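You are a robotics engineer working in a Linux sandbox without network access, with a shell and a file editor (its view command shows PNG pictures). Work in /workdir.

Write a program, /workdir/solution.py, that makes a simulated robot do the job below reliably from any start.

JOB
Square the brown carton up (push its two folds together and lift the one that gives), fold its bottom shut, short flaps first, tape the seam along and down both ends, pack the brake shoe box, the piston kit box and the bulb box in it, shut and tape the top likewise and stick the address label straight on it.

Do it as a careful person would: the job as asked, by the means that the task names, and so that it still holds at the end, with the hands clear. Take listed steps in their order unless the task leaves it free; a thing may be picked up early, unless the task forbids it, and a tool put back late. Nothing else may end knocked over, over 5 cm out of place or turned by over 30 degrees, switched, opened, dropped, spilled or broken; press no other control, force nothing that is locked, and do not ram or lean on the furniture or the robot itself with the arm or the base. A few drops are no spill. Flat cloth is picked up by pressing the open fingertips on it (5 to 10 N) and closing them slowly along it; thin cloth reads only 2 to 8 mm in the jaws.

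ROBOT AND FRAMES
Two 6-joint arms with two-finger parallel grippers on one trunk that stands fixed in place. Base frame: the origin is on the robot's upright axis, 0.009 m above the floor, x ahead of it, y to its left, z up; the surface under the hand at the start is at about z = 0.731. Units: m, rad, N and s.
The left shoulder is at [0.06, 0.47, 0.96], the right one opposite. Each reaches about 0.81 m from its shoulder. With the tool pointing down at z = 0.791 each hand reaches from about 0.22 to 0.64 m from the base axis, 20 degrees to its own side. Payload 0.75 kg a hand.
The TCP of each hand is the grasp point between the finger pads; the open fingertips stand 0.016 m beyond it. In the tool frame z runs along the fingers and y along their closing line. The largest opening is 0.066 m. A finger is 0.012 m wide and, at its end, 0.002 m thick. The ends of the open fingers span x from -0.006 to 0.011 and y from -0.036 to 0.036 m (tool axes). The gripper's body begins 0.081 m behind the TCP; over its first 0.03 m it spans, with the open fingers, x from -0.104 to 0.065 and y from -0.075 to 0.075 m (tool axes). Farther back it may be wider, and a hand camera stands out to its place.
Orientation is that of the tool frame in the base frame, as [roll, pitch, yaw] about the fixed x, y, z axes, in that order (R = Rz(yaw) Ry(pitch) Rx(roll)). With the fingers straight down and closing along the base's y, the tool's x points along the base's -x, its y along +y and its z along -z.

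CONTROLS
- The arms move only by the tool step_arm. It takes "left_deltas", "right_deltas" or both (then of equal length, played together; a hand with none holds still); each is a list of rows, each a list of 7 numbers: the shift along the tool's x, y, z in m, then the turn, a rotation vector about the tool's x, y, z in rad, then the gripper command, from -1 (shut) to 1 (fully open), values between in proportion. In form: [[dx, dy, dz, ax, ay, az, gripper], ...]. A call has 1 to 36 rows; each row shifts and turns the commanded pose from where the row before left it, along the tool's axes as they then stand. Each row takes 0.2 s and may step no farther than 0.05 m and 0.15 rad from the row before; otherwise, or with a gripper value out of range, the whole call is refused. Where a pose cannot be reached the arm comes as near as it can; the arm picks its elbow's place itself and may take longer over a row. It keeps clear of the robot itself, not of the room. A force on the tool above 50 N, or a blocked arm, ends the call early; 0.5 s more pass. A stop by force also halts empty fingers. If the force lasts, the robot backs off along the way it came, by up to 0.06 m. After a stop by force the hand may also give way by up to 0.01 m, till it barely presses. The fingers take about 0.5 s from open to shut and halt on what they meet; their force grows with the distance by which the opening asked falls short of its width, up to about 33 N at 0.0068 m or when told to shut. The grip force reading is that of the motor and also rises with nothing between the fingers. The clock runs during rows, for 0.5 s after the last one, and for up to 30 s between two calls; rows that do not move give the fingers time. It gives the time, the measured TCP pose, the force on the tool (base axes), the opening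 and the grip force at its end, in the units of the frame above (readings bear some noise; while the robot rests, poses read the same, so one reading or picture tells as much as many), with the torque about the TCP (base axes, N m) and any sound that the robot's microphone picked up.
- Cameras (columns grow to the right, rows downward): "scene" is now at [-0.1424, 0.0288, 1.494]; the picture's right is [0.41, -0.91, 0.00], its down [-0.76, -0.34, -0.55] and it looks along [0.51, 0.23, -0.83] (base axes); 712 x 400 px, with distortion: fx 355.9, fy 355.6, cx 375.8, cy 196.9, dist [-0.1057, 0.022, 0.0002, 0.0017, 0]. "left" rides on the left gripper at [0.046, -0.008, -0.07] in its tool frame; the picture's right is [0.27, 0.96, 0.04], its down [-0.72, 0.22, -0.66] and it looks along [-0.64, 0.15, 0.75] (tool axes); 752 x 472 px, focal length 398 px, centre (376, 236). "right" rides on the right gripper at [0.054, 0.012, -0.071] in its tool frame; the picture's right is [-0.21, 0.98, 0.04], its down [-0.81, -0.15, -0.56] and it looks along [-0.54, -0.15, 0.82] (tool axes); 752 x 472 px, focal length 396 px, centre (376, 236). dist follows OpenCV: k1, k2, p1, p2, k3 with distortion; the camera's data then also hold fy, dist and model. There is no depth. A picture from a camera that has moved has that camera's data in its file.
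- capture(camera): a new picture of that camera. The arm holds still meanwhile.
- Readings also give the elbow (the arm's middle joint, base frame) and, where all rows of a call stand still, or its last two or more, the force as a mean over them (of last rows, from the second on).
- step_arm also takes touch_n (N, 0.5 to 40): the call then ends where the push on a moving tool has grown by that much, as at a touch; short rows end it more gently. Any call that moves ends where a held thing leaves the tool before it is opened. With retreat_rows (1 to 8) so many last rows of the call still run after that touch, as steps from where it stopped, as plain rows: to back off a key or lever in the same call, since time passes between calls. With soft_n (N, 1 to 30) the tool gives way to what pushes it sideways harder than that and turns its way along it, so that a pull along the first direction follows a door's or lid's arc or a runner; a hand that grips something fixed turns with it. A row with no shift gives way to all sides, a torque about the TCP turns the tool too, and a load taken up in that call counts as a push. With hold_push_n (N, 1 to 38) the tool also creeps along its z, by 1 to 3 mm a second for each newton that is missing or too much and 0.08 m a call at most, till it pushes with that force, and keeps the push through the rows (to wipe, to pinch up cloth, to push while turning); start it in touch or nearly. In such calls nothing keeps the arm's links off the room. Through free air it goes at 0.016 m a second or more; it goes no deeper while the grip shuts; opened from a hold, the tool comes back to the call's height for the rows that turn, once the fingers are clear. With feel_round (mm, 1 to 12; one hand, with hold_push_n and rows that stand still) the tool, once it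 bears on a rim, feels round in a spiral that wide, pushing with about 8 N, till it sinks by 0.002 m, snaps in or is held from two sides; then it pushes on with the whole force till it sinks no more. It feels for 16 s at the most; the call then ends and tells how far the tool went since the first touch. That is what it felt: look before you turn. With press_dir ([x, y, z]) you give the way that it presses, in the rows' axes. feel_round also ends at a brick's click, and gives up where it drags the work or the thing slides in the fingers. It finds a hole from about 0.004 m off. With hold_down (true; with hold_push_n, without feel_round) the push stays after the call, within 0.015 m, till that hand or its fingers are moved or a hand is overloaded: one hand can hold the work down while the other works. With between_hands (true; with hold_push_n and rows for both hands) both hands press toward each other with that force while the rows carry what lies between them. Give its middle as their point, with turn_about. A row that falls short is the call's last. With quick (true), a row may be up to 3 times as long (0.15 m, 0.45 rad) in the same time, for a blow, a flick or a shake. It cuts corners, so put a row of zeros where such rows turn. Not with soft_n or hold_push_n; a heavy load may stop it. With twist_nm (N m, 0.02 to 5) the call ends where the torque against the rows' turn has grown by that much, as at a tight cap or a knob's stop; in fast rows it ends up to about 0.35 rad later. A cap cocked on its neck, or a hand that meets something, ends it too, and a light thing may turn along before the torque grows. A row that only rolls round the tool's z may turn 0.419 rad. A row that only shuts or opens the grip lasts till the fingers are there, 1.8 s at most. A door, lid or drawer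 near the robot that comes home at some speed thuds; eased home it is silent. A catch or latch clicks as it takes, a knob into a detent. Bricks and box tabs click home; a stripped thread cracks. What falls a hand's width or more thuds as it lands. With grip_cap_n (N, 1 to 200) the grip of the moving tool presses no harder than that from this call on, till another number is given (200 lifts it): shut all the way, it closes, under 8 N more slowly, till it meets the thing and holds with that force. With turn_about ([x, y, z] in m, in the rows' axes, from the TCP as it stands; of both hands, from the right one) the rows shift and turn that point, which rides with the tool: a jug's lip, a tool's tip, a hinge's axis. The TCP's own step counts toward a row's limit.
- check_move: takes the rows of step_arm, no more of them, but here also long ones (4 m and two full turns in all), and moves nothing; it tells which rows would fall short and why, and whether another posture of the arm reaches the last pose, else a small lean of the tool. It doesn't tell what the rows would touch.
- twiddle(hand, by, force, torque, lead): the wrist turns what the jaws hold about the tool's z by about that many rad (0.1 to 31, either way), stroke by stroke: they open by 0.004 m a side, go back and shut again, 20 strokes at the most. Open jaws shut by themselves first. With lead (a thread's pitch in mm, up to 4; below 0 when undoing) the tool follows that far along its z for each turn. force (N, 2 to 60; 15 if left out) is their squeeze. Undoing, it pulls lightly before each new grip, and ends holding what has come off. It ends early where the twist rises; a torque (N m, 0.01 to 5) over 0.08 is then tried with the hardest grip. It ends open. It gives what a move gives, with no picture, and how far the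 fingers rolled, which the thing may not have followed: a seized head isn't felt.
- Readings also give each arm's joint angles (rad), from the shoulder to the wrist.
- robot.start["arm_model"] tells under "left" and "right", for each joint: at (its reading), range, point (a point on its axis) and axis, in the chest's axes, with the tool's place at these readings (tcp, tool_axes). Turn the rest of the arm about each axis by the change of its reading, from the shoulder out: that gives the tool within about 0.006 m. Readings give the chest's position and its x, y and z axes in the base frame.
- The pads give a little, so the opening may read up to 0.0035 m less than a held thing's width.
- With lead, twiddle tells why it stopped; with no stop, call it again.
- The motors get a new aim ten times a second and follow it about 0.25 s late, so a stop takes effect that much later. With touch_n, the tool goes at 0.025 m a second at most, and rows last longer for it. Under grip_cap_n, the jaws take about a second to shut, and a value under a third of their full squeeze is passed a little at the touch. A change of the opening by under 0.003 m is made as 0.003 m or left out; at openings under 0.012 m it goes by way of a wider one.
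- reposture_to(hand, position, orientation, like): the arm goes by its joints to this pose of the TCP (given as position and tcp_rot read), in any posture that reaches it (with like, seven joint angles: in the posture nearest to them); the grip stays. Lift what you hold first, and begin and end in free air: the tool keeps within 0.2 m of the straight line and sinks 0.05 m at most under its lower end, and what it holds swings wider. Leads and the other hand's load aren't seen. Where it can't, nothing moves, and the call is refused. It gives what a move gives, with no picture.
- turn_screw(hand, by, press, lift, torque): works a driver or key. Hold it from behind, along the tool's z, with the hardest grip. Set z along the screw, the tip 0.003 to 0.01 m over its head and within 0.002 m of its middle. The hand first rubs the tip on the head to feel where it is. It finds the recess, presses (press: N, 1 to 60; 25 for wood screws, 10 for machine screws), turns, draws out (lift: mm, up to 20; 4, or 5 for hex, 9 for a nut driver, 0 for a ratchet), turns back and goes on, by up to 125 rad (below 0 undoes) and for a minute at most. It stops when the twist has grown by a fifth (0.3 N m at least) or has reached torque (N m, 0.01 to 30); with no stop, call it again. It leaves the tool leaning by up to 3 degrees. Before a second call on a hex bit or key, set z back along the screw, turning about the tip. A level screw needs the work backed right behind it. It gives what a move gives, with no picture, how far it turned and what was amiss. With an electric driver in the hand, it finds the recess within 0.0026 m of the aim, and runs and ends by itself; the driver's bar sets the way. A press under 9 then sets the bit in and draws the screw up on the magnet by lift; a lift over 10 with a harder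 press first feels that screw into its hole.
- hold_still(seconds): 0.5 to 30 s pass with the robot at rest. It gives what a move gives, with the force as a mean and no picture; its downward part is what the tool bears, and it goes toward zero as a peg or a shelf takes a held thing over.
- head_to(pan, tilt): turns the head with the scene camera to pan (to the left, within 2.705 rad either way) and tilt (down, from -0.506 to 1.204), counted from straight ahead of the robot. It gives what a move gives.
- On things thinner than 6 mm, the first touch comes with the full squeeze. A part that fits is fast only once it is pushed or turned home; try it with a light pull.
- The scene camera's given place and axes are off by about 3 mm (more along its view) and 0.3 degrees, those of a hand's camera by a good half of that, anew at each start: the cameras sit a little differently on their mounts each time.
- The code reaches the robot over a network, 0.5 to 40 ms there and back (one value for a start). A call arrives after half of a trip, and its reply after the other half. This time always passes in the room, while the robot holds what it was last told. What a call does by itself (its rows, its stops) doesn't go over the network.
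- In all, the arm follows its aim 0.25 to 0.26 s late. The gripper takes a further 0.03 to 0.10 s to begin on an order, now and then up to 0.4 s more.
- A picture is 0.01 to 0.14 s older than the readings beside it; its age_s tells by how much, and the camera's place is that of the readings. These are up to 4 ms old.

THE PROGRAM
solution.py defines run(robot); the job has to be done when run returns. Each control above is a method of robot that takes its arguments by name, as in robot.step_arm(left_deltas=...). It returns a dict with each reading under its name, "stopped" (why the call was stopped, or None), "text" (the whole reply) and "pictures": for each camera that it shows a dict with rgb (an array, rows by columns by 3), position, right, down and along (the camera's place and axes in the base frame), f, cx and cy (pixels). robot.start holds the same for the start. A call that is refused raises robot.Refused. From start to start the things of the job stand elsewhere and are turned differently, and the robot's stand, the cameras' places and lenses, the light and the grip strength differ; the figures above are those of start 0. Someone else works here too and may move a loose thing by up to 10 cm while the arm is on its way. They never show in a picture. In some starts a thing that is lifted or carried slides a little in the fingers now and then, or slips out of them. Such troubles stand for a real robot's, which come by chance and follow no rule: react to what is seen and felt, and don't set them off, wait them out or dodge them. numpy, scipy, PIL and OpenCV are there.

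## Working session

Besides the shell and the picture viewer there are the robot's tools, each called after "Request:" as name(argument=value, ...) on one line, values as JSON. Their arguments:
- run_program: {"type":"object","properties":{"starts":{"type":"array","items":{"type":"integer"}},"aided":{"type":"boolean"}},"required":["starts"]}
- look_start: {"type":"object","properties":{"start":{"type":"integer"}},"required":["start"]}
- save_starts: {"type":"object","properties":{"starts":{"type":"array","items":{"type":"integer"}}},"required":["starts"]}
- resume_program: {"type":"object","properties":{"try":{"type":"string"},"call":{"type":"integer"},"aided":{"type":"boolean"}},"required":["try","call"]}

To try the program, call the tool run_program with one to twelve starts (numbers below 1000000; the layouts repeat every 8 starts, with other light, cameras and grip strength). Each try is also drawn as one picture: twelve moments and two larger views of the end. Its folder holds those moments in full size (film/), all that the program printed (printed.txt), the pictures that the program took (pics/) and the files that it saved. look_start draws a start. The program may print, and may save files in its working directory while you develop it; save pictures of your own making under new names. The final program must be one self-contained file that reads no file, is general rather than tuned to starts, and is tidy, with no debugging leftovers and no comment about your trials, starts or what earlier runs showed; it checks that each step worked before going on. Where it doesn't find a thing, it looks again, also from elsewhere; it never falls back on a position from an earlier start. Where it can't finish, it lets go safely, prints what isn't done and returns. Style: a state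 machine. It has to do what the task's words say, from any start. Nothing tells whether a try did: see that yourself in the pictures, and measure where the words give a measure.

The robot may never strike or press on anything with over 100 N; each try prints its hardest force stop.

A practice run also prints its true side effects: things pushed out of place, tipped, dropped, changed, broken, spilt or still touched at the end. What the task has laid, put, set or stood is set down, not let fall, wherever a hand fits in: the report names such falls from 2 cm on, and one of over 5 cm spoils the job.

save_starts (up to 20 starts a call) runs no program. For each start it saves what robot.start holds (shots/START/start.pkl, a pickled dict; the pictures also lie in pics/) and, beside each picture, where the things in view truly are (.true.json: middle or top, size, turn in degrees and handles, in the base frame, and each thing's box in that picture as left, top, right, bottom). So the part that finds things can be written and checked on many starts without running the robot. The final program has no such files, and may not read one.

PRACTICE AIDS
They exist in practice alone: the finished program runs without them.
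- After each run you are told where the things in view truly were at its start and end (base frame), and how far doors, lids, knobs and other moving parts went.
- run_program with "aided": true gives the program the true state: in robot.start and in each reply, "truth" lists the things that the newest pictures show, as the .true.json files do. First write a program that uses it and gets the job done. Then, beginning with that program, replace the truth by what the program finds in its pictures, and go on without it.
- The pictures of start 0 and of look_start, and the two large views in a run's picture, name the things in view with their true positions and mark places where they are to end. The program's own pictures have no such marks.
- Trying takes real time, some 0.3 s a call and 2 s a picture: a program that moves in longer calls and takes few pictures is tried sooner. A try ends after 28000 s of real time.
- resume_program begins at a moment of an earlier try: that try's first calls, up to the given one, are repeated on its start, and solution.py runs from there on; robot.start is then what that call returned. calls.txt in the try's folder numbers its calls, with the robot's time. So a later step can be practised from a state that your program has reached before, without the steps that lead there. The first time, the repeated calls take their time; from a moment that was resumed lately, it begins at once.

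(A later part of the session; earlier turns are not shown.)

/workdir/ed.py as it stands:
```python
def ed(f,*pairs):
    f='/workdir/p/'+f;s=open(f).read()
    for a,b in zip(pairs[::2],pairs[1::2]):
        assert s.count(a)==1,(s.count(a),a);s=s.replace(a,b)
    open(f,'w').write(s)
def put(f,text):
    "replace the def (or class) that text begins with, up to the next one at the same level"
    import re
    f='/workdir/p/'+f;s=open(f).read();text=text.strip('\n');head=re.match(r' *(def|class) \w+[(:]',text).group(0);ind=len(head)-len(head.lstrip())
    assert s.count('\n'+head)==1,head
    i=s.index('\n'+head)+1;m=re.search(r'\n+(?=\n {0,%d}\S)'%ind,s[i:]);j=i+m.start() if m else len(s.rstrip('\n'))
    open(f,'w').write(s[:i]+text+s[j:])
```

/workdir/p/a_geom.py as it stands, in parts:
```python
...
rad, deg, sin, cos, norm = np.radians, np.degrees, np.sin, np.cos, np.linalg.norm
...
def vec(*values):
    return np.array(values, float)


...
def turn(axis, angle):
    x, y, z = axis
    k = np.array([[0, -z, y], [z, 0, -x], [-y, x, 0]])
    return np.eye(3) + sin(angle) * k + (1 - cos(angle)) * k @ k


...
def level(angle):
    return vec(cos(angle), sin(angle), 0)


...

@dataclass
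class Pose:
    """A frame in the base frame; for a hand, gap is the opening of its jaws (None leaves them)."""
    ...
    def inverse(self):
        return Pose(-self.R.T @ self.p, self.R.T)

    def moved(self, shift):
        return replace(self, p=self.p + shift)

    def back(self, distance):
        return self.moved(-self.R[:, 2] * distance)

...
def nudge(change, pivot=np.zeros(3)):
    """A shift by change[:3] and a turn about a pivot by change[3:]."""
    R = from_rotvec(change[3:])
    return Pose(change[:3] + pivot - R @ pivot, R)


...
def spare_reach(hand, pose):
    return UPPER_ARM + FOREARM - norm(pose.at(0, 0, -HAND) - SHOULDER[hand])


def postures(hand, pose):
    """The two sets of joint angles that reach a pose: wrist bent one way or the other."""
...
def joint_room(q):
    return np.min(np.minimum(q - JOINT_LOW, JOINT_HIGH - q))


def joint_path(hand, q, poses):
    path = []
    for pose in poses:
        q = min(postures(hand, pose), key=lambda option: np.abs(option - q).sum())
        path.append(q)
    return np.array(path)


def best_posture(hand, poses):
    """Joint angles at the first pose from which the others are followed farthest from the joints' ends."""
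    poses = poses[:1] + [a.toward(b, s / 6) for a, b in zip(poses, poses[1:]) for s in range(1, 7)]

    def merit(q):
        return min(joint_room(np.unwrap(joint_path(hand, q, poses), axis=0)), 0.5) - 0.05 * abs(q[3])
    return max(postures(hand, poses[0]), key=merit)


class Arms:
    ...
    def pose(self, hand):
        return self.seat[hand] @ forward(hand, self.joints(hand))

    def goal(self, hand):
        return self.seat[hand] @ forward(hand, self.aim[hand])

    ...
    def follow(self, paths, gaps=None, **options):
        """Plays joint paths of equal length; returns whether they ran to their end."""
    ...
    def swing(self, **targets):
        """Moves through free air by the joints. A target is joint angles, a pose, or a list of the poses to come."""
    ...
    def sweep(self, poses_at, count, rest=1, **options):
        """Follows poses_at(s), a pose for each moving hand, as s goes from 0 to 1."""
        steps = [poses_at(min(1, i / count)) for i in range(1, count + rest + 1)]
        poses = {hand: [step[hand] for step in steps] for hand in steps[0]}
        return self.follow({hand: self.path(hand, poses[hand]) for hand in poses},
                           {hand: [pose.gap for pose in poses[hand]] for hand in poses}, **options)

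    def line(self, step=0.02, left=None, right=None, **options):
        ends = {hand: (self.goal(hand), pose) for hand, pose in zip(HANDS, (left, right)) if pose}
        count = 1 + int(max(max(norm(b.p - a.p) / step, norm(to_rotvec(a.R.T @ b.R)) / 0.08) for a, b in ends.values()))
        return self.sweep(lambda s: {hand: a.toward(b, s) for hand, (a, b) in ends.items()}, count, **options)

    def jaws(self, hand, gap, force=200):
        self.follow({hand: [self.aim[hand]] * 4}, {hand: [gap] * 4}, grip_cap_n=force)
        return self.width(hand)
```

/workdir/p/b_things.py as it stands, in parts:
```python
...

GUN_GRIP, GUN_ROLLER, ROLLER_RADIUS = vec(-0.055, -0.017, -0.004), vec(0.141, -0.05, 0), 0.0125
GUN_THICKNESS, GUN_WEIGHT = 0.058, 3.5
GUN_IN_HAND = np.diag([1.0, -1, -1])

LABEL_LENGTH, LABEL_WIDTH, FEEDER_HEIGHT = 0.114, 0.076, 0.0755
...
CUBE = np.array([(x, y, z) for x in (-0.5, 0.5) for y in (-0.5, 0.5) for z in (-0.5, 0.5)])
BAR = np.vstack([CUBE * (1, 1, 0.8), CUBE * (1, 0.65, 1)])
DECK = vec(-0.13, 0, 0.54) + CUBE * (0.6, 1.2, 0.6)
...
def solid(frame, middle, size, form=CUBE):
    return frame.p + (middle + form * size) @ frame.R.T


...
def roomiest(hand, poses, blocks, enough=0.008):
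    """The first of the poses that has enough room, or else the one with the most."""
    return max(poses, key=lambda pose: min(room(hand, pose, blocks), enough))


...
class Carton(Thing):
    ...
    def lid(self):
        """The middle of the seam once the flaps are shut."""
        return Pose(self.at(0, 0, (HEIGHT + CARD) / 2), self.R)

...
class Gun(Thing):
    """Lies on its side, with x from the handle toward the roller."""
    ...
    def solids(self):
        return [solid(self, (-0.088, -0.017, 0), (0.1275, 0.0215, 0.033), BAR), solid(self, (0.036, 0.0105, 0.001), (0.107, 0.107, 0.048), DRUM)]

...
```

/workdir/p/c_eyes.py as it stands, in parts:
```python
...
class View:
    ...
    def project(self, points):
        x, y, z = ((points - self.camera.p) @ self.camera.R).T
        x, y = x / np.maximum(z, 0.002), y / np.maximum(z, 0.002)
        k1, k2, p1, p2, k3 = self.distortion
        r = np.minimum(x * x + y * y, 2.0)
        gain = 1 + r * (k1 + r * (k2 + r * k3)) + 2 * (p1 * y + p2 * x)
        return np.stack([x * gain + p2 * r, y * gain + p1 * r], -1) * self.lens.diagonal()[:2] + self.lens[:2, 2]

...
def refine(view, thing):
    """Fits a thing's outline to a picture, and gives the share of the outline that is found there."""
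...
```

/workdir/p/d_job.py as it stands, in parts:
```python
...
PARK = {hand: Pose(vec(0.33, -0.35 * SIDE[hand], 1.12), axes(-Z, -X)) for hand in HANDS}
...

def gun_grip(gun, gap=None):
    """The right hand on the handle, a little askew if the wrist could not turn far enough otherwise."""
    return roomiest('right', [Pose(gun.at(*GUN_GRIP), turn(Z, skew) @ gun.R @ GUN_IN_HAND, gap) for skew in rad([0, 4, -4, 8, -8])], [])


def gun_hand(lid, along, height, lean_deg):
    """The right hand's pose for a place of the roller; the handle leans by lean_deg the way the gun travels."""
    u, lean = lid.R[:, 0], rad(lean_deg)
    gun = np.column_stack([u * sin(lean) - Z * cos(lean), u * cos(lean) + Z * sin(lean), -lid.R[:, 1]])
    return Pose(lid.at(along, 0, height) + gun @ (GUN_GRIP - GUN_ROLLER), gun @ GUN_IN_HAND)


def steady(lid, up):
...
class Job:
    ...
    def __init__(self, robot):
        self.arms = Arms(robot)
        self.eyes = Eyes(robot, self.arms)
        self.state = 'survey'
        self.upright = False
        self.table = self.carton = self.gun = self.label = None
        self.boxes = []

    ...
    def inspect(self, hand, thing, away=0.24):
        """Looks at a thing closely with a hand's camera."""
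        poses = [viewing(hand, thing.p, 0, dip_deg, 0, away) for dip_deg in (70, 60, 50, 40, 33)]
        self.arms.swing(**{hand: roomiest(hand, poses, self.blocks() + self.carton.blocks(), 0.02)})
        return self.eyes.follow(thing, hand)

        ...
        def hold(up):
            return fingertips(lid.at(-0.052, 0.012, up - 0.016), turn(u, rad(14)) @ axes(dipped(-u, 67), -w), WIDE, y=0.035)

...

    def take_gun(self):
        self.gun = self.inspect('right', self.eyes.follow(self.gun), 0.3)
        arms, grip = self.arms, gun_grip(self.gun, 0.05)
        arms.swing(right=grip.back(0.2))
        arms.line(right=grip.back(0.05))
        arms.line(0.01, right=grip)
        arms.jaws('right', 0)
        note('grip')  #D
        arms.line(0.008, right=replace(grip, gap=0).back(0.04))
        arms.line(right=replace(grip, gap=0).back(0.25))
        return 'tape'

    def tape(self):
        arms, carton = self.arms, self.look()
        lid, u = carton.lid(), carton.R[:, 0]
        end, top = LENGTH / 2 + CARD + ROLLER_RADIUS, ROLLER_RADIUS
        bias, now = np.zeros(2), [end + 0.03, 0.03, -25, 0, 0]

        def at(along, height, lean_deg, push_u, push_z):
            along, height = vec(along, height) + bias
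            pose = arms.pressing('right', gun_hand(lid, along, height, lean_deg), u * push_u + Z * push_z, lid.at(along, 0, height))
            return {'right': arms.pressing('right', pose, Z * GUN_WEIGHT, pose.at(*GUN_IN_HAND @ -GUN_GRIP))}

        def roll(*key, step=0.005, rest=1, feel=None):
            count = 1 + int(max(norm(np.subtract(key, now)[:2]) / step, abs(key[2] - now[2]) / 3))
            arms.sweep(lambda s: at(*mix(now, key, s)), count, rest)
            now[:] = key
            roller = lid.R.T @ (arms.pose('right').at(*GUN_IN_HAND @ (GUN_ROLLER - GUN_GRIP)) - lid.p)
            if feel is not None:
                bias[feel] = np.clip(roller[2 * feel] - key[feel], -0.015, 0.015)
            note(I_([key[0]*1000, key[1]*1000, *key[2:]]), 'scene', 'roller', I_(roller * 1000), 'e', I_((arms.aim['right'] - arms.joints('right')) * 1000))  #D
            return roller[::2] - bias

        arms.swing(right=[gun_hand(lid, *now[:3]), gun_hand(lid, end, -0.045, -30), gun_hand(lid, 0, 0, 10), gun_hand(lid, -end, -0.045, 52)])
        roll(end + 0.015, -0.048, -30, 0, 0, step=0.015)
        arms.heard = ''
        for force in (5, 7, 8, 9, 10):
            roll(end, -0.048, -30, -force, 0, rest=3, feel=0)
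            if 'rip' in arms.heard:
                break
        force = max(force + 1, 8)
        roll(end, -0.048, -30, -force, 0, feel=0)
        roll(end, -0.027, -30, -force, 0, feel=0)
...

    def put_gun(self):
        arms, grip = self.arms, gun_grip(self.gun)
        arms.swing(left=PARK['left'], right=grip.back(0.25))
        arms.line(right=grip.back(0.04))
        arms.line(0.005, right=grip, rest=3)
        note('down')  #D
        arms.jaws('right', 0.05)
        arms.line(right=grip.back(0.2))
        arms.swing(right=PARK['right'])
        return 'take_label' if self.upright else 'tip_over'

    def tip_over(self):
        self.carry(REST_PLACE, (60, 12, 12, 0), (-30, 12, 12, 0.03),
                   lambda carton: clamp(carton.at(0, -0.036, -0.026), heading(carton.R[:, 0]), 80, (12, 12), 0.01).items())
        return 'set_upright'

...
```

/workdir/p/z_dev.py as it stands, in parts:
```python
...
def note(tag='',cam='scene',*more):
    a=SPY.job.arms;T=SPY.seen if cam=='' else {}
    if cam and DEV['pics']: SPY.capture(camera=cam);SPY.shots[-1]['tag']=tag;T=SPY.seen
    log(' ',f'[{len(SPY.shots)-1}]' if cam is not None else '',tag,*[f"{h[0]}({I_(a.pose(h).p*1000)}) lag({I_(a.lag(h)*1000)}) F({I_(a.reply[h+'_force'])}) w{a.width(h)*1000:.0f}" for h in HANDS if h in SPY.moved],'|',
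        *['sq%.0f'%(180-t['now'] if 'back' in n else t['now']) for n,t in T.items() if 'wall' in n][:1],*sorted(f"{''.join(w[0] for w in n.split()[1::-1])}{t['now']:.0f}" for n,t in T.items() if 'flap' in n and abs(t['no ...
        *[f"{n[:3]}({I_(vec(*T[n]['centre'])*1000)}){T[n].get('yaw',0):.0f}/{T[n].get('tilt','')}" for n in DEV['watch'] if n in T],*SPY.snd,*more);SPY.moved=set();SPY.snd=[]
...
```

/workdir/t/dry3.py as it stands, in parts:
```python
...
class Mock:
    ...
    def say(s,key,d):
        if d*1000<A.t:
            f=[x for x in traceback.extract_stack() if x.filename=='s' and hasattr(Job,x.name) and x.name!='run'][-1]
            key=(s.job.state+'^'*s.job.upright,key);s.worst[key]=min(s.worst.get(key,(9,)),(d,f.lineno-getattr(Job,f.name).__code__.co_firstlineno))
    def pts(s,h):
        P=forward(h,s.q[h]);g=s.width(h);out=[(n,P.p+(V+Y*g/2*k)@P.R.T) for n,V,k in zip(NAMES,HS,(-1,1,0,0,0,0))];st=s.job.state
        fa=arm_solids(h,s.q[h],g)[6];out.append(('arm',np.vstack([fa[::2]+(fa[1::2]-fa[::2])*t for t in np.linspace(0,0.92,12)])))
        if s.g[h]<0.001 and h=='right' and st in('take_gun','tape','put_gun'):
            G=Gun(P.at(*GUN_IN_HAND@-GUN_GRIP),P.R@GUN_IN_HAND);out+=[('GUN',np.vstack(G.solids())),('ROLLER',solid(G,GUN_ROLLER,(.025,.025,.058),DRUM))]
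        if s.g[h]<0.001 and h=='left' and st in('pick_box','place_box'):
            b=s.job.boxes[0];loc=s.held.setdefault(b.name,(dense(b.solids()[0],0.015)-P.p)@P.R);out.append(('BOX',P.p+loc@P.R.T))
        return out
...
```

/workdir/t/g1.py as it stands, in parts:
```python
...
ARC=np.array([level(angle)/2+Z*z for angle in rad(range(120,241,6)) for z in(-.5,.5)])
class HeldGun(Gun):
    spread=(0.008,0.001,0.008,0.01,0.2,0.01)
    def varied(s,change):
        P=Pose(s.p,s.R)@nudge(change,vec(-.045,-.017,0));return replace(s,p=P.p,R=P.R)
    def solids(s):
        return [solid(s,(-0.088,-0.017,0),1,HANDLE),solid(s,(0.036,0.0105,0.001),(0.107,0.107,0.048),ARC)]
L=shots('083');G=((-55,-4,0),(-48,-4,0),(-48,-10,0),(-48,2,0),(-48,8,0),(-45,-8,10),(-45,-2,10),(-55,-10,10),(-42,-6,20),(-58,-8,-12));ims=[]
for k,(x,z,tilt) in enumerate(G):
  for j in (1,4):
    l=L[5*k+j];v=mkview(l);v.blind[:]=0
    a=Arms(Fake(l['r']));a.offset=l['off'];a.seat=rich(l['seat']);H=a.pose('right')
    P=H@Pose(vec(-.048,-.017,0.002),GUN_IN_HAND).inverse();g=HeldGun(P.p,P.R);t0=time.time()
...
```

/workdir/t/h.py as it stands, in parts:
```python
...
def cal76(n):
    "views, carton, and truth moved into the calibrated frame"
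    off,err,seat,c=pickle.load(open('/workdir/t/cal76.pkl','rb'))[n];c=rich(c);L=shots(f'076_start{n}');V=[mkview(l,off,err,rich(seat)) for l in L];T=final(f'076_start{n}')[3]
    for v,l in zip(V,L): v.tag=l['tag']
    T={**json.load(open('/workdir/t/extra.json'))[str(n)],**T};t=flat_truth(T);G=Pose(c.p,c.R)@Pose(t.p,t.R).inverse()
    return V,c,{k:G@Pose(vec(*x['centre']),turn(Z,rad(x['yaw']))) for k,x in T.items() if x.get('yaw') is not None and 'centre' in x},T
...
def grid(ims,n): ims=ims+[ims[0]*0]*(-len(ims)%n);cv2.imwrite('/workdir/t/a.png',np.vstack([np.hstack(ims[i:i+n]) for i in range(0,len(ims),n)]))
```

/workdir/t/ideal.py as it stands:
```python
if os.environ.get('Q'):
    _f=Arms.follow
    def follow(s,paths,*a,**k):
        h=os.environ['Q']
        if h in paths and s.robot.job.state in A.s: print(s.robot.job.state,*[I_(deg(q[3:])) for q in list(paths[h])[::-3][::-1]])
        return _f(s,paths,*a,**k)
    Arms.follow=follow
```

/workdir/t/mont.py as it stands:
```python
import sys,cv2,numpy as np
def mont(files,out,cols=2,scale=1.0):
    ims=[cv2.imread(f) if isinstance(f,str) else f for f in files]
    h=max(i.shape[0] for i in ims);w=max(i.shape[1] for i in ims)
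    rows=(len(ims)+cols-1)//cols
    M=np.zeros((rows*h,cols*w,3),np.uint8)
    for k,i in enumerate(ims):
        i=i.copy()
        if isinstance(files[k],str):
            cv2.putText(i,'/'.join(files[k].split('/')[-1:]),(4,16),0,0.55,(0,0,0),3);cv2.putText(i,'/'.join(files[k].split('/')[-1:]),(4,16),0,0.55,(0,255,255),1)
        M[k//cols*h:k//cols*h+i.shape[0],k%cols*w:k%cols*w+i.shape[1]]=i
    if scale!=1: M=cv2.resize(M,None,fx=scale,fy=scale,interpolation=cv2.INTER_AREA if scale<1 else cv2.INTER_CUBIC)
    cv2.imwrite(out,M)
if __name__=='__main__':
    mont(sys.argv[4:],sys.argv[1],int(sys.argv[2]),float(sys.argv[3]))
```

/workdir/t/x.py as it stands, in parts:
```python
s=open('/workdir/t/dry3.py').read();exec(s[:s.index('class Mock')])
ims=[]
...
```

View /workdir/t/a.png

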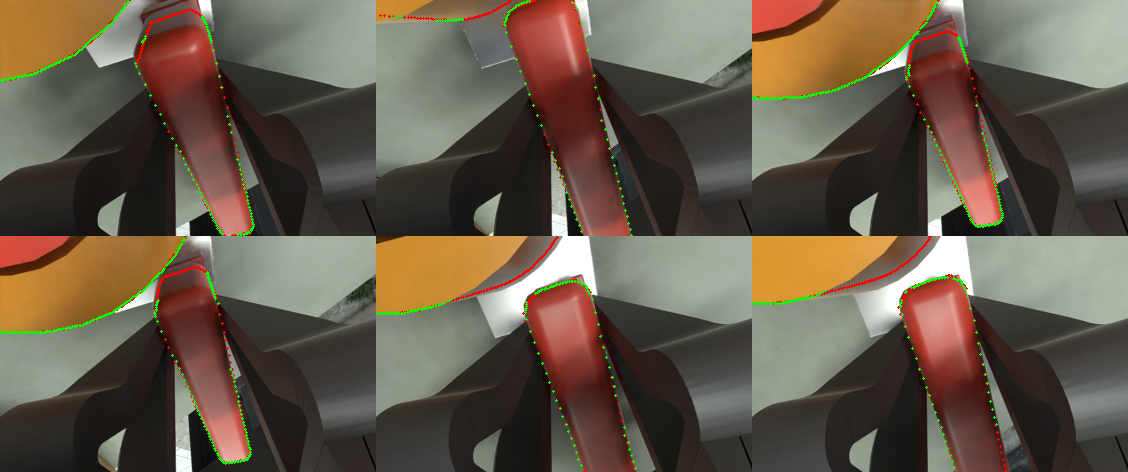

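```bash
cd /workdir && cat > /tmp/e.py <<'E'
from ed import *
ed('b_things.py',"""GUN_GRIP, GUN_ROLLER, ROLLER_RADIUS = vec(-0.055, -0.017, -0.004), vec(0.141, -0.05, 0), 0.0125
GUN_THICKNESS, GUN_WEIGHT = 0.058, 3.5
GUN_IN_HAND = np.diag([1.0, -1, -1])
""","""GUN_GRIP = Pose(vec(-0.044, -0.017, 0.009), np.diag([1.0, -1, -1]))
GUN_ROLLER, GUN_EDGE = vec(0.141, -0.05, 0), vec(0.141, -0.059, -0.029)
ROLLER_RADIUS, GUN_THICKNESS, GUN_WEIGHT = 0.0125, 0.058, 3.5
""",
"BAR = np.vstack([CUBE * (1, 1, 0.8), CUBE * (1, 0.65, 1)])","HANDLE = np.vstack([CUBE * (vec(0.1205, 0.0148, 0.026) + axis * 0.007) for axis in (X, Y, Z)])",
"solid(self, (-0.088, -0.017, 0), (0.1275, 0.0215, 0.033), BAR)","solid(self, (-0.088, -0.017, 0), 1, HANDLE)",
"""@dataclass
class Label(Thing):""",'''class HeldGun(Gun):
    """Can slide and swivel between the jaws."""
    spread = (0.008, 0.001, 0.008, 0.01, 0.2, 0.01)

    def varied(self, change):
        frame = Pose(self.p, self.R) @ nudge(change, GUN_GRIP.p)
        return replace(self, p=frame.p, R=frame.R)


@dataclass
class Label(Thing):''')
put('d_job.py','''
def gun_grip(gun, gap=None):
    """The right hand on the handle, a little askew if the wrist could not turn far enough otherwise."""
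    grip = Pose(gun.p, gun.R) @ GUN_GRIP
    return roomiest('right', [Pose(grip.p, turn(Z, skew) @ grip.R, gap) for skew in rad([0, 4, -4, 8, -8])], [])


def on_edge(gun, share):
    """The gun rolled onto its edge; held flat, its weight would swivel it between the jaws."""
    return Pose(gun.p, gun.R) @ nudge(vec(0, 0, 0, rad(48) * share, 0, 0), GUN_EDGE)
''')
put('d_job.py','''
def gun_hand(lid, along, height, lean_deg):
    """The gun's pose for a place of the roller; the handle leans by lean_deg the way the gun travels."""
    u, lean = lid.R[:, 0], rad(lean_deg)
    R = np.column_stack([u * sin(lean) - Z * cos(lean), u * cos(lean) + Z * sin(lean), -lid.R[:, 1]])
    return Pose(lid.at(along, 0, height) - R @ GUN_ROLLER, R)
''')
put('d_job.py','''
    def take_gun(self):
        self.gun = self.inspect('right', self.eyes.follow(self.gun), 0.3)
        arms, grip = self.arms, gun_grip(self.gun, 0.04)
        arms.swing(right=grip.back(0.2))
        arms.line(right=grip.back(0.05))
        arms.line(0.01, right=grip)
        arms.jaws('right', 0)
        note('grip', 'right')  #D
        gun, self.hold = grip @ GUN_GRIP.inverse(), GUN_GRIP
        self.gun = replace(self.gun, p=gun.p, R=gun.R)
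        arms.sweep(lambda s: {'right': on_edge(gun, s) @ self.hold}, 14)
        note('edge', 'right')  #D
        arms.line(0.012, right=arms.goal('right').moved(Z * 0.22))
        note('up', 'right')  #D
        arms.swing(right=straightened(arms.aim['right']))
        note('straight', 'right')  #D
        note('straight')  #D
        return 'tape'
''')
put('d_job.py','''
    def put_gun(self):
        arms = self.arms
        poses = [on_edge(self.gun, share).moved(Z * up) @ self.hold for share, up in ((1, 0.22), (1, 0.02), (1, 0), (0, 0))]
        arms.swing(left=PARK['left'], right=straightened(best_posture('right', poses)))
        arms.swing(right=poses)
        arms.line(0.015, right=poses[1])
        arms.line(0.005, right=poses[2])
        arms.sweep(lambda s: {'right': on_edge(self.gun, 1 - s) @ self.hold}, 14, rest=2)
        note('down', 'right')  #D
        arms.jaws('right', 0.04)
        arms.line(right=poses[3].moved(Z * 0.2))
        arms.swing(right=PARK['right'])
        return 'take_label' if self.upright else 'tip_over'
''')
ed('d_job.py','def gun_hand(','def gun_at(',
"gun_hand(lid, along, height, lean_deg), u * push_u","gun_at(lid, along, height, lean_deg) @ self.hold, u * push_u",
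"pose.at(*GUN_IN_HAND @ -GUN_GRIP)","(pose @ self.hold.inverse()).p",
"arms.pose('right').at(*GUN_IN_HAND @ (GUN_ROLLER - GUN_GRIP))","(arms.pose('right') @ self.hold.inverse()).at(*GUN_ROLLER)",
"""[gun_hand(lid, *now[:3]), gun_hand(lid, end, -0.045, -30), gun_hand(lid, 0, 0, 10), gun_hand(lid, -end, -0.045, 52)])
""","""[gun_at(lid, *key) @ self.hold for key in (now[:3], (end, -0.045, -30), (0, 0, 10), (-end, -0.045, 52))])
        note('ready', 'right')  #D
        note('ready')  #D
""",
"self.table = self.carton = self.gun = self.label = None","self.table = self.carton = self.gun = self.label = self.hold = None")
ed('a_geom.py',"""def best_posture(""","""def straightened(q):
    return np.where(np.arange(6) == 4, np.clip(q, -0.25, 0.25), q)


def best_posture(""")
s=open('/workdir/t/dry3.py').read()
s=s.replace("G=Gun(P.at(*GUN_IN_HAND@-GUN_GRIP),P.R@GUN_IN_HAND);","G=P@GUN_GRIP.inverse();G=Gun(G.p,G.R);G.p[2]>s.W['table'].p[2]+0.075 and s.say('GUN.flat',(deg(np.arccos(abs(G.R[2,2])))-37)/1000);")
open('/workdir/t/dry3.py','w').write(s)
E
PYTHONPATH=. python3 /tmp/e.py; export OPENBLAS_NUM_THREADS=1; python3 t/dry3.py -s take_gun,tape,put_gun
```

```text
L0 t=876 views 18 (385,-85,-63) (413,-80,-75) (317,-40,-80) (385,-85,-66)
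  take_gun: r.q6 10@10, r.jump -190@10
  put_gun: r.q6 -0@5, r.jump -563@5
  take_gun^: r.q6 10@10, r.jump -190@10
  tape^: r.GUN-l.arm 9@50
  put_gun^: r.q6 -0@5, r.jump -563@5
L1 t=896 views 20 (355,-55,-66) (363,-53,-86) (350,-40,-100) (355,-55,-66)
  square: r.reach 4@52
  take_gun: r.q5 4@12, GUN.flat -1@14
  tape: r.GUN-l.arm 5@51
  put_gun: GUN.flat -1@4, r.q5 4@4
  take_gun^: r.q5 4@12, GUN.flat -1@14
  tape^: r.q2 10@54
  put_gun^: GUN.flat -1@4, r.q5 4@4
L2 t=899 views 18 (385,-85,-63) (380,-80,-86) (367,-40,-90) (385,-85,-66)
  take_gun: r.q6 -5@10, r.jump -570@10
  tape: r.q6 8@21
  put_gun: r.q4 -5@10, r.jump -578@11
  take_gun^: r.q6 -5@10, r.jump -570@10
  tape^: r.q6 10@21, r.GUN-l.arm 9@50
  put_gun^: r.q4 -5@7, r.jump -578@11
L3 t=901 views 20 (375,-65,-66) (397,-53,-86) (367,-40,-90) (375,-65,-66)
  square: r.reach 4@52
  take_gun: r.q6 -3@10, r.jump -573@10, GUN.flat 8@14
  tape: r.GUN-l.arm 3@53
  put_gun: GUN.flat 8@4, r.q4 -5@10, r.jump -583@10
  take_gun^: r.q6 -3@10, r.jump -573@10, GUN.flat 8@14
  tape^: r.GUN-l.arm 7@50
  put_gun^: GUN.flat 8@4, r.q4 -5@7
L4 t=542 views 16 (385,-85,-63) (380,-80,-86) (317,-60,-80)
  take_gun: r.q6 -2@14, r.jump -557@10
  tape: r.q6 2@21
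  put_gun: r.q4 -5@7
  pick_box: the left hand cannot reach [0.547 0.054 0.802] [15]
L5 t=913 views 18 (385,-85,-63) (397,-80,-75) (367,-40,-80) (385,-85,-63)
  take_gun: r.q5 7@12, GUN.flat -2@14
  put_gun: GUN.flat -1@4, r.q5 7@4
  take_gun^: r.q5 7@12, GUN.flat -2@14
  put_gun^: GUN.flat -1@4, r.q5 7@4
L6 t=903 views 16 (385,-85,-63) (380,-107,-86) (333,-40,-80) (385,-85,-66)
  square: l.reach 4@40
  take_gun: r.q6 -2@10, r.jump -567@10, GUN.flat 6@14
  put_gun: GUN.flat 6@4, r.q4 -5@10
  take_gun^: r.q6 -2@10, r.jump -567@10, GUN.flat 6@14
  tape^: r.GUN-l.arm 9@50
  put_gun^: GUN.flat 6@4, r.q4 -5@10
L7 t=869 views 16 (395,-105,-60) (380,-80,-86) (300,-80,-90) (385,-85,-66)
  square: l.reach 9@40
  take_gun: r.jump 10@10
  tape: l.reach 8@59
  put_gun: r.jump 10@7
  take_gun^: r.jump 10@10
  tape^: r.GUN-l.arm 9@50
  put_gun^: r.jump 10@7
```

```bash
cd /workdir && export OPENBLAS_NUM_THREADS=1; python3 t/dry3.py 1 -s take_gun,tape -v -k | awk 'NR<=34' | cut -c1-60 | paste - - ; python3 t/dry3.py -s take_gun -v -k | grep ^take_gun | uniq | awk 'NR%15==5' | head -20
```

```text
take_gun r 16,9,94,0,85,0	take_gun r 12,9,93,0,78,151
take_gun r 12,21,107,0,52,151	take_gun r 12,27,108,0,44,151
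take_gun r 12,27,108,0,44,151	take_gun r -7,51,72,30,95,124
take_gun r -7,35,57,36,122,142	take_gun r -7,35,57,36,14,142
tape r -5,32,62,33,11,134	tape r 23,-16,137,-3,-31,28
tape r 23,-2,145,-1,-53,31	tape r 27,-2,145,3,-53,28
tape r 27,-2,145,3,-53,28	tape r 27,-6,144,4,-48,28
tape r 27,-10,142,4,-42,27	tape r 27,-11,141,5,-40,26
tape r 27,-12,140,5,-38,26	tape r 27,-13,140,6,-37,26
tape r 27,-14,139,6,-36,25	tape r 27,-14,139,6,-35,25
tape r 27,-15,138,6,-34,25	tape r 27,-16,138,6,-32,25
tape r 27,-16,137,7,-31,24	tape r 31,-17,136,14,-31,17
tape r 34,-16,136,19,-31,12	tape r 49,-13,131,45,-37,-24
tape l 59,20,82,4,50,-9	tape l 40,35,62,35,86,-8
tape l 40,36,66,35,82,-10	tape r 72,1,112,70,-52,-68
tape r 82,18,90,79,-60,-94	tape r 87,34,67,84,-64,-117
tape r 90,45,50,87,-66,-132	tape r 90,53,45,87,-66,-138
take_gun r -9,20,164,-28,-52,-93
take_gun r -12,10,99,48,81,162
take_gun r -19,32,63,35,14,141
take_gun r -4,-5,114,0,79,0
```

```bash
cd /workdir && cat > t/g2.py <<'E'
exec(open('/workdir/t/h.py').read())
ims=[]
for n in (1,3,5):
    V,c,P,T=cal76(n);G=P['red tape gun']
    for v in V:
        if 'gun' in v.tag and v.name=='right':
            g,sh=refine(v,Gun(G.p,G.R))
            xs,ys=np.meshgrid(np.arange(-.06,.18,.0005),np.arange(.08,-.08,-.0005))
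            px=v.project(solid(g,0,1,np.stack([xs.ravel(),ys.ravel(),xs.ravel()*0-.027],1))).reshape(*xs.shape,2).astype(np.float32)
            im=cv2.remap(v.raw[...,::-1],px[...,0],px[...,1],cv2.INTER_CUBIC)
            for x in range(-50,180,50): cv2.line(im,((x+60)*2,0),((x+60)*2,320),(255,255,0),1)
            for y in (-50,0,50): cv2.line(im,(0,160-y*2),(480,160-y*2),(255,255,0),1)
            ims.append(im)
grid(ims[:4],2)
E
OPENBLAS_NUM_THREADS=1 python3 t/g2.py
```

```text
(no output)
```

View /workdir/t/a.png

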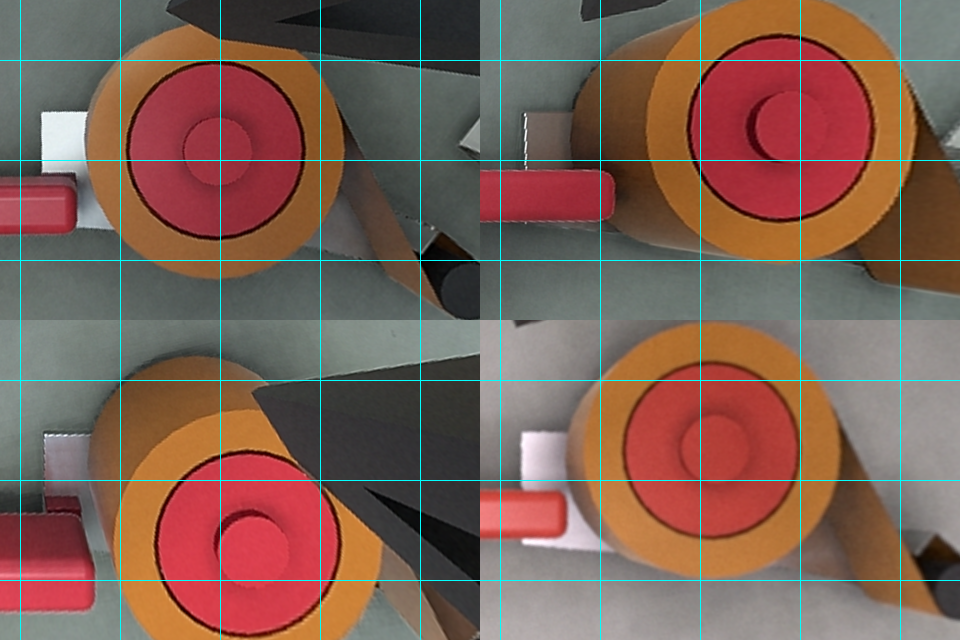

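```bash
cd /workdir && cat > /tmp/e.py <<'E'
from ed import *
ed('b_things.py',"""GUN_ROLLER, GUN_EDGE = vec(0.141, -0.05, 0), vec(0.141, -0.059, -0.029)
ROLLER_RADIUS, GUN_THICKNESS, GUN_WEIGHT = 0.0125, 0.058, 3.5
""","""GUN_ROLLER, ROLLER_RADIUS, GUN_THICKNESS, GUN_WEIGHT = vec(0.141, -0.05, 0), 0.0125, 0.058, 3.5
""")
put('d_job.py','''
def on_edge(gun, way, share):
    """The gun tipped up on its nose; if it were lifted flat, its weight would swivel it between the jaws."""
    nose = GUN_ROLLER + level(way) * 0.009 - Z * GUN_THICKNESS / 2
    return Pose(gun.p, gun.R) @ nudge(vec(0, 0, 0, *np.cross(Z, level(way)) * rad(45) * share), nose)


def tipping_way(gun):
    """The way to tip the gun that keeps the wrist clear of its ends and needs the least of it."""
    def merit(way):
        poses = [on_nose(gun, way, min(1, s)).moved(Z * 0.4 * max(0, s - 1)) @ GUN_GRIP for s in np.arange(0.1, 1.41, 0.1)]
        if min(spare_reach('right', pose) for pose in poses) < 0.015:
            return -np.inf
        path = np.unwrap(joint_path('right', postures('right', poses[0])[0], poses), axis=0)
        return min(joint_room(path[0]), 0.1) + min(joint_room(path[3:]), path[:, 4].min() - 0.2, 0.2) + 0.02 * path[-1, 3]
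    return max(rad(range(-90, 31, 15)), key=merit)
''')
ed('d_job.py','def on_edge(','def on_nose(',
"""        arms.sweep(lambda s: {'right': on_edge(gun, s) @ self.hold}, 14)""","""        way = tipping_way(gun)
        arms.sweep(lambda s: {'right': on_nose(gun, way, s) @ self.hold}, 14)""",
"arms.goal('right').moved(Z * 0.22))","arms.goal('right').moved(Z * 0.16))",
"""        arms = self.arms
        poses = [on_edge(self.gun, share).moved(Z * up) @ self.hold for share, up in ((1, 0.22),""","""        arms, way = self.arms, tipping_way(self.gun)
        poses = [on_nose(self.gun, way, share).moved(Z * up) @ self.hold for share, up in ((1, 0.16),""",
"on_edge(self.gun, 1 - s)","on_nose(self.gun, way, 1 - s)")
E
PYTHONPATH=. python3 /tmp/e.py; export OPENBLAS_NUM_THREADS=1; python3 t/dry3.py -s take_gun,tape,put_gun -x "
_t=tipping_way
def tipping_way(g):
    w=_t(g);print(round(deg(heading(g.R[:,0]))),round(deg(w)),I_(deg(postures('right',on_nose(g,w,1).moved(Z*.16)@GUN_GRIP)[0])),flush=True);return w" | awk '!s[$0]++' | grep -v 'gun^'
```

```text
41 -90 -6,35,68,31,111,135
-69 -15 -28,5,96,37,105,-137
-30 -45 -18,32,60,40,112,-161
-6 -45 -6,43,40,38,126,-165
-45 -15 -20,13,83,31,119,-149
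28 -90 -18,32,73,31,108,135
-29 -15 -19,28,61,23,131,-161
-112 -30 -33,-27,129,46,68,-115
L0 t=882 views 18 (385,-85,-63) (413,-80,-75) (317,-40,-80) (385,-85,-66)
  take_gun: GUN.flat -14@11
  put_gun: GUN.flat -14@7
  tape^: r.GUN-l.arm 9@50
L1 t=890 views 20 (355,-55,-66) (363,-53,-86) (350,-40,-100) (355,-55,-66)
  square: r.reach 4@52
  take_gun: GUN.flat -7@15
  tape: r.GUN-l.arm 5@51
  put_gun: GUN.flat -7@4
  tape^: r.q2 10@54
L2 t=887 views 18 (385,-85,-63) (380,-80,-86) (367,-40,-90) (385,-85,-66)
  take_gun: r.q6 -1@11, GUN.flat -15@11
  put_gun: GUN.flat -14@7, r.q6 -1@6
L3 t=891 views 20 (375,-65,-66) (397,-53,-86) (367,-40,-90) (375,-65,-66)
  take_gun: r.q6 -5@11, GUN.flat -14@11, r.jump -582@13, r.q5 0@13, r.reach 9@15
  tape: r.GUN-l.arm 3@53
  put_gun: r.reach 9@3, r.q6 -5@7, GUN.flat -15@7, r.q5 0@4, r.jump -582@7
  tape^: r.GUN-l.arm 7@50
L4 t=534 views 16 (385,-85,-63) (380,-80,-86) (317,-60,-80)
  take_gun: GUN.flat -15@11, r.q5 7@13
  put_gun: GUN.flat -15@7, r.q5 7@4
  pick_box: the left hand cannot reach [0.547 0.054 0.802] [15]
L5 t=908 views 18 (385,-85,-63) (397,-80,-75) (367,-40,-80) (385,-85,-63)
L6 t=893 views 16 (385,-85,-63) (380,-107,-86) (333,-40,-80) (385,-85,-66)
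  square: l.reach 4@40
  take_gun: r.q6 3@11, GUN.flat -14@11, r.q5 -5@13
  put_gun: GUN.flat -15@7, r.q5 -5@4, r.q6 3@7
L7 t=870 views 16 (395,-105,-60) (380,-80,-86) (300,-80,-90) (385,-85,-66)
  square: l.reach 9@40
  tape: l.reach 8@59
  put_gun: GUN.flat -15@7
```

```bash
cd /workdir && cat > /tmp/e.py <<'E'
from ed import *
import re
s=open('/workdir/p/d_job.py').read();i=s.index('def on_nose');j=s.index('def gun_at');open('/workdir/p/d_job.py','w').write(s[:i]+s[j:])
put('d_job.py','''
    def take_gun(self):
        self.gun = self.inspect('right', self.eyes.follow(self.gun), 0.3)
        arms, grip = self.arms, gun_grip(self.gun, 0.036)
        arms.swing(right=grip.back(0.2))
        arms.line(right=grip.back(0.05))
        arms.line(0.01, right=grip)
        arms.jaws('right', 0)
        note('grip', 'right')  #D
        gun, self.hold = grip @ GUN_GRIP.inverse(), GUN_GRIP
        self.gun = replace(self.gun, p=gun.p, R=gun.R)
        arms.sweep(lambda s: {'right': gun.moved(Z * 0.22 * s * s) @ self.hold}, 24)
        note('up', 'right')  #D
        return 'tape'
''')
put('d_job.py','''
    def put_gun(self):
        arms, grip = self.arms, Pose(self.gun.p, self.gun.R) @ self.hold
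        arms.swing(left=PARK['left'], right=grip.moved(Z * 0.25))
        arms.sweep(lambda s: {'right': grip.moved(Z * 0.25 * (1 - s) ** 2)}, 22, rest=2)
        note('down', 'right')  #D
        arms.jaws('right', 0.036)
        arms.line(right=grip.moved(Z * 0.2))
        arms.swing(right=PARK['right'])
        return 'take_label' if self.upright else 'tip_over'
''')
ed('a_geom.py',"""def straightened(q):
    return np.where(np.arange(6) == 4, np.clip(q, -0.25, 0.25), q)


""","")
E
PYTHONPATH=. python3 /tmp/e.py; export OPENBLAS_NUM_THREADS=1; python3 t/dry3.py -s take_gun,tape,put_gun | grep -v 'gun^'; ./mk2 -r 079 -i 3 -w 'brown carton,red tape gun'
```

```text
L0 t=859 views 18 (385,-85,-63) (413,-80,-75) (317,-40,-80) (385,-85,-66)
  take_gun: GUN.flat -37@10
  tape: GUN.flat -33@21
  put_gun: GUN.flat -37@2
  tape^: GUN.flat -33@21, r.GUN-l.arm 9@50
L1 t=875 views 20 (355,-55,-66) (363,-53,-86) (350,-40,-100) (355,-55,-66)
  square: r.reach 4@52
  take_gun: GUN.flat -37@10
  tape: GUN.flat -35@21, r.GUN-l.arm 5@51
  put_gun: GUN.flat -37@2
  tape^: GUN.flat -35@21, r.q2 10@54
L2 t=866 views 18 (385,-85,-63) (380,-80,-86) (367,-40,-90) (385,-85,-66)
  take_gun: GUN.flat -37@10
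  tape: GUN.flat -33@21
  put_gun: GUN.flat -37@2
  tape^: GUN.flat -33@21, r.GUN-l.arm 9@50
L3 t=870 views 20 (375,-65,-66) (397,-53,-86) (367,-40,-90) (375,-65,-66)
  square: r.reach 4@52
  take_gun: GUN.flat -37@10
  tape: GUN.flat -34@21, r.GUN-l.arm 3@53
  put_gun: GUN.flat -37@2
  tape^: GUN.flat -34@21, r.GUN-l.arm 7@50
L4 t=525 views 16 (385,-85,-63) (380,-80,-86) (317,-60,-80)
  take_gun: GUN.flat -37@10
  tape: GUN.flat -33@21
  put_gun: GUN.flat -37@2
  pick_box: the left hand cannot reach [0.547 0.054 0.802] [15]
L5 t=894 views 18 (385,-85,-63) (397,-80,-75) (367,-40,-80) (385,-85,-63)
  take_gun: GUN.flat -37@10
  tape: GUN.flat -34@21
  put_gun: GUN.flat -37@2
  tape^: GUN.flat -35@21
L6 t=871 views 16 (385,-85,-63) (380,-107,-86) (333,-40,-80) (385,-85,-66)
  square: l.reach 4@40
  take_gun: GUN.flat -37@10
  tape: GUN.flat -34@21
  put_gun: GUN.flat -37@2
  tape^: GUN.flat -34@21, r.GUN-l.arm 9@50
L7 t=851 views 16 (395,-105,-60) (380,-80,-86) (300,-80,-90) (385,-85,-66)
  square: l.reach 9@40
  take_gun: GUN.flat -37@10
  tape: GUN.flat -34@21, l.reach 8@59
  put_gun: GUN.flat -37@2
  tape^: GUN.flat -32@21, r.GUN-l.arm 9@50
resume 079_start12 call 158 take_gun/workdir/t/dry3.py:41: RuntimeWarning: invalid value encountered in arccos
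  G=P@GUN_GRIP.inverse();G=Gun(G.p,G.R);G.p[2]>s.W['table'].p[2]+0.075 and s.say('GUN.flat',(deg(np.arccos(abs(G.R[2,2])))-37)/1000);out+=[('GUN',np.vstack(G.solids())),('ROLLER',solid(G,GUN_ROLLER,(.025,.025,.058),DRUM))]
/workdir/t/dry3.py:41: RuntimeWarning: invalid value encountered in arccos
  G=P@GUN_GRIP.inverse();G=Gun(G.p,G.R);G.p[2]>s.W['table'].p[2]+0.075 and s.say('GUN.flat',(deg(np.arccos(abs(G.R[2,2])))-37)/1000);out+=[('GUN',np.vstack(G.solids())),('ROLLER',solid(G,GUN_ROLLER,(.025,.025,.058),DRUM))]
```

```bash
cd /workdir && python3 - <<'E'
s=open('/workdir/t/dry3.py').read()
s=s.replace("G.p[2]>s.W['table'].p[2]+0.075 and s.say('GUN.flat',(deg(np.arccos(abs(G.R[2,2])))-37)/1000);","")
open('/workdir/t/dry3.py','w').write(s)
E
./mk2 -r 079 -i 3 -w 'brown carton,red tape gun' -stop pick_box
```

```text
resume 079_start12 call 158 take_gun
```

Request:
resume_program(try="079_start12", call=158, aided=true)

```text
start 12: the program ran to its end; ended at 503 s after 127 calls; force stops 0; side effects: pa carton back top is still touched; picture: runs/084_start12/film.png
truly, at the start (base frame, m): brown carton middle [0.413, -0.099, 0.747], turned -83.0 degrees; brake shoe box middle [0.404, 0.141, 0.767], turned -93.0 degrees; brown carton inside top [0.369, -0.105, 0.824], turned -83.0 degrees; piston kit box middle [0.57, 0.072, 0.769], turned 48.0 degrees; bulb box middle [0.506, 0.171, 0.765], turned 95.0 degrees; address label middle [0.685, 0.166, 0.82], turned -104.0 degrees; brown carton front bottom flap middle [0.325, -0.11, 0.747], turned to 0.0 degrees (shut 90.0, open 0.0); brown carton left bottom flap middle [0.324, -0.075, 0.754], turned to 0.0 degrees (shut 90.0, open 0.0); brown carton back bottom flap middle [0.344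, -0.259, 0.756], turned to 0.0 degrees (shut 90.0, open 0.0); brown carton left wall middle [0.408, -0.064, 0.754], turned to 2.0 degrees (shut 90.0, open 0.0); brown carton back wall middle [0.432, -0.248, 0.756], turned to 178.0 degrees (shut 90.0, open 0.0); brown carton left top flap middle [0.493, -0.054, 0.754], turned to 0.0 degrees (shut 90.0, open 0.0); brown carton front top flap middle [0.501, -0.088, 0.747], turned to 0.0 degrees (shut 90.0, open 0.0); brown carton back top flap middle [0.52, -0.237, 0.756], turned to 0.0 degrees (shut 90.0, open 0.0); red tape gun middle [0.387, -0.441, 0.774], turned -45.0 degrees
truly, at the end (base frame, m): brown carton middle [0.337, -0.054, 0.89], turned -91.0 degrees; brake shoe box middle [0.434, 0.179, 0.767], turned -80.0 degrees; brown carton inside top [0.319, -0.057, 0.804], turned -91.0 degrees; piston kit box middle [0.57, 0.072, 0.769], turned 48.0 degrees; bulb box middle [0.506, 0.171, 0.765], turned 95.0 degrees; address label middle [0.685, 0.166, 0.82], turned -104.0 degrees; brown carton right top flap middle [0.22, -0.164, 0.895], turned to 0.1 degrees (shut 90.0, open 0.0); brown carton right wall middle [0.283, -0.167, 0.838], turned to 89.5 degrees (shut 90.0, open 0.0); brown carton front top flap middle [0.271, -0.05, 0.95], turned to 0.4 degrees (shut 90.0, open 0.0); red tape gun middle [0.395, -0.452, 0.774], turned -45.0 degrees; brown carton right bottom flap middle [0.32, -0.131, 0.804], turned to 87.6 degrees (shut 90.0, open 0.0); brown carton left top flap middle [0.225, 0.06, 0.886], turned to 0.3 degrees (shut 90.0, open 0.0); brown carton left wall middle [0.288, 0.056, 0.829], turned to 89.5 degrees (shut 90.0, open 0.0); brown carton front bottom flap middle [0.372, -0.058, 0.819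], turned to 52.1 degrees (shut 90.0, open 0.0); brown carton back top flap middle [0.172, -0.053, 0.84], turned to 7.9 degrees (shut 90.0, open 0.0)
truly, parts that move: brown carton front bottom flap turns from 90 (shut) to 0 (open) degrees: 0 at the start, 0 to 90.3 on the way, 52.1 at the end; brown carton left bottom flap turns from 90 (shut) to 0 (open) degrees: 0 at the start, 0 to 90.1 on the way, 87.4 at the end; brown carton back bottom flap turns from 90 (shut) to 0 (open) degrees: 0 at the start, 0 to 90.3 on the way, 54.3 at the end; brown carton left wall turns from 90 (shut) to 0 (open) degrees: 2 at the start, 2 to 90.2 on the way, 89.5 at the end; brown carton back wall turns from 90 (shut) to 0 (open) degrees: 178 at the start, 89.8 to 178 on the way, 90.5 at the end; brown carton left top flap turns from 90 (shut) to 0 (open) degrees: 0 at the start, 0 to 0.3 on the way, 0.3 at the end; brown carton front top flap turns from 90 (shut) to 0 (open) degrees: 0 at the start, 0 to 6.7 on the way, 0.4 at the end; brown carton back top flap turns from 90 (shut) to 0 (open) degrees: 0 at the start, 0 to 7.9 on the way, 7.9 at the end
```

```bash
cd /workdir && ./LD | sed 's/ e -\?[0-9].*//' | cut -c1-200
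```

```text
== 0 take_gun call 158 t=306
  [0] look tape (386,-445,775,-46) by(0,0,0)  0.97 | sq88 bb90 bf90 bl90 br90 tf7 bro(331,-131,871)-53/90
  [1] look tape (384,-443,775,-46) by(-2,1,0)  0.67 r(-1,0,1) w66 | red(387,-441,774)-45/0
  [2] grip r(1,-1,0) w22 | 
  [3] up r(0,1,2) w22 | red(387,-444,994)-45/0
== 1 tape call 168 t=325
  [4] look carto(394,-88,872,-53) by(-1,-4,0) 88,90,87,90,90,7 0.83 | 
  [5] ready r(-1,0,8) w22 | red(549,-296,1052)128/89
  [6] ready | 
  [7] 142,-48,-30,0,0 r(0,-1,7) w22 | red(546,-291,970)127/90 roller 142,1,-50
  [8] 126,-48,-30,-5,0 r(-3,7,9) w22 | red(536,-279,967)127/90 roller 126,-1,-52
  [9] 126,-48,-30,-7,0 r(-5,10,7) w22 | roller 124,-1,-52
  [10] 126,-48,-30,-8,0 r(-5,10,8) w22 | red(535,-275,966)128/90 roller 121,-1,-51
  [11] 126,-48,-30,-9,0 r(-5,11,8) w23 | red(532,-273,965)128/90 roller 115,-2,-51
  [12] 126,-48,-30,-10,0 r(-6,10,8) w24 | red(530,-269,964)129/90 roller 106,-2,-51
  [13] 126,-48,-30,-11,0 r(-6,11,9) w24 | red(528,-266,963)129/90 roller 102,-2,-52
  [14] 126,-27,-30,-11,0 r(-5,8,8) w24 | red(527,-264,985)130/90 roller 101,-3,-30
  [15] 126,-5,-30,-11,0 r(-5,8,10) w24 | red(528,-265,1006)130/89 rip roller 101,-2,-9
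  [16] 124,5,-30,-5,0 r(-2,2,10) w24 | red(528,-265,1018)128/90 roller 101,0,3
  [17] 110,16,-29,-2,0 r(-2,5,10) w24 | red(522,-262,1020)128/90 roller 101,-1,0
  [18] 103,12,-28,0,-8 r(-1,3,8) w24 | red(514,-256,1008)138/88 roller 98,-9,-21
  [19] 70,12,-15,0,-10 r(-6,9,8) w25 | red(486,-220,1025)-82/87 rip roller 84,-10,-30
  [20] hold l(4,10,-25) w0 | bf53 bro(325,-27,889)-47/99 red(472,-201,1019)142/87
  [21] 0,12,8,0,-10 r(-9,8,7) w24 | red(411,-118,1046)-60/88 roller 9,-6,-22
  [22] -60,12,25,0,-10 r(-16,12,2) w29 | bf57 red(358,-49,1066)-62/85 snap roller -41,-3,-13
  [23] -105,12,40,0,-8 r(-3,3,1) w27 | bf54 bro(325,-27,885)-47/97 red(289,30,1058)-65/83 roller -116,-6,-15
  [24] -130,10,48,0,-5 r(-2,1,0) w26 | red(259,67,1051)-66/83 roller -143,-3,-10
  [25] -130,-15,56,0,0 r(-4,2,0) w26 | red(247,83,1031)-65/85 roller -137,3,-16
  [26] -126,-17,56,5,0 r(5,-2,0) w25 | bro(324,-29,883)-47/96 red(250,79,1028)-66/85 roller -129,4,-16
  [27] -126,-17,56,8,0 r(5,-2,3) w25 | red(263,67,1024)-66/86 roller -108,4,-17
  [28] -126,-35,56,8,0 r(0,1,2) w22 | bro(329,-25,872)-47/92 red(262,44,991)-86/78 roller -90,3,-41
  [29] -126,-55,56,8,0 r(0,2,-6) w22 | red(259,43,983)-89/76 roller -86,5,-50
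  [30] -126,-55,35,8,0 r(-1,0,13) w22 | red(288,4,987)-100/65 roller -84,2,-73
  [31] -152,-50,25,0,0 r(0,-1,12) w22 | red(275,15,998)-109/60 roller -137,0,-70
  [32] -166,60,15,0,0 r(0,-2,11) w22 | red(280,7,1110)-120/59 roller -152,1,42
  [33] 100,100,0,0,0 r(-1,0,8) w22 | red(466,-236,1144)-143/57 roller 114,0,84
== 2 put_gun call 231 t=394
  [34] down l(0,0,-1) w0 r(2,-1,0) w22 | bb53 bro(327,-28,872)-47/90 red(395,-452,774)-45/0
== 3 tip_over call 239 t=416
  [35] look carto(385,20,872,-47) by(-9,109,6) 87,90,84,90,90,1 0.73 r(0,1,2) w36 | 
  note 246 ["left hand out of reach, approached as far as the arm can: row 5 (row 5: the arm would meet the robot's body; short by 0.01 m and 0.0 rad)"]
  note 249 ["left hand out of reach, approached as far as the arm can: row 1 (row 1: the arm would meet the robot's body; short by 0.005 m and 0.0 rad)"]
  note 252 ["left hand out of reach, approached as far as the arm can: row 1 (row 1: the arm would meet the robot's body; short by 0.003 m and 0.0 rad)"]
  [36] lifted l(0,0,0) w42 r(1,-1,0) w42 | 
  [37] moved l(-8,-10,4) w42 r(-3,10,3) w42 | tb8 bro(364,-80,919)-86/178
== 4 set_upright call 265 t=461
  [38] look carto(366,-84,824,-85) by(-14,-4,1) 89,97,84,90,90,4 0.75 l(0,1,1) w42 r(1,0,-2) w42 | bf52 br88 bro(366,-80,901)-85/180
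  [39] lifted l(-10,-8,4) w42 r(-9,10,4) w42 | sq90 bb51 bl87 bro(377,-84,925)-85/179
  [40] moved l(-7,-10,3) w42 r(-8,10,0) w43 | bb69 bf65 bro(426,-58,843)-90/104
== 5 pick_box call 285 t=503
```

```bash
cd /workdir && python3 t/v.py -i=7,8,12,15,17,19 -c 330,90,260,230 -s 1.6 -n 3
```

```text
(no output)
```

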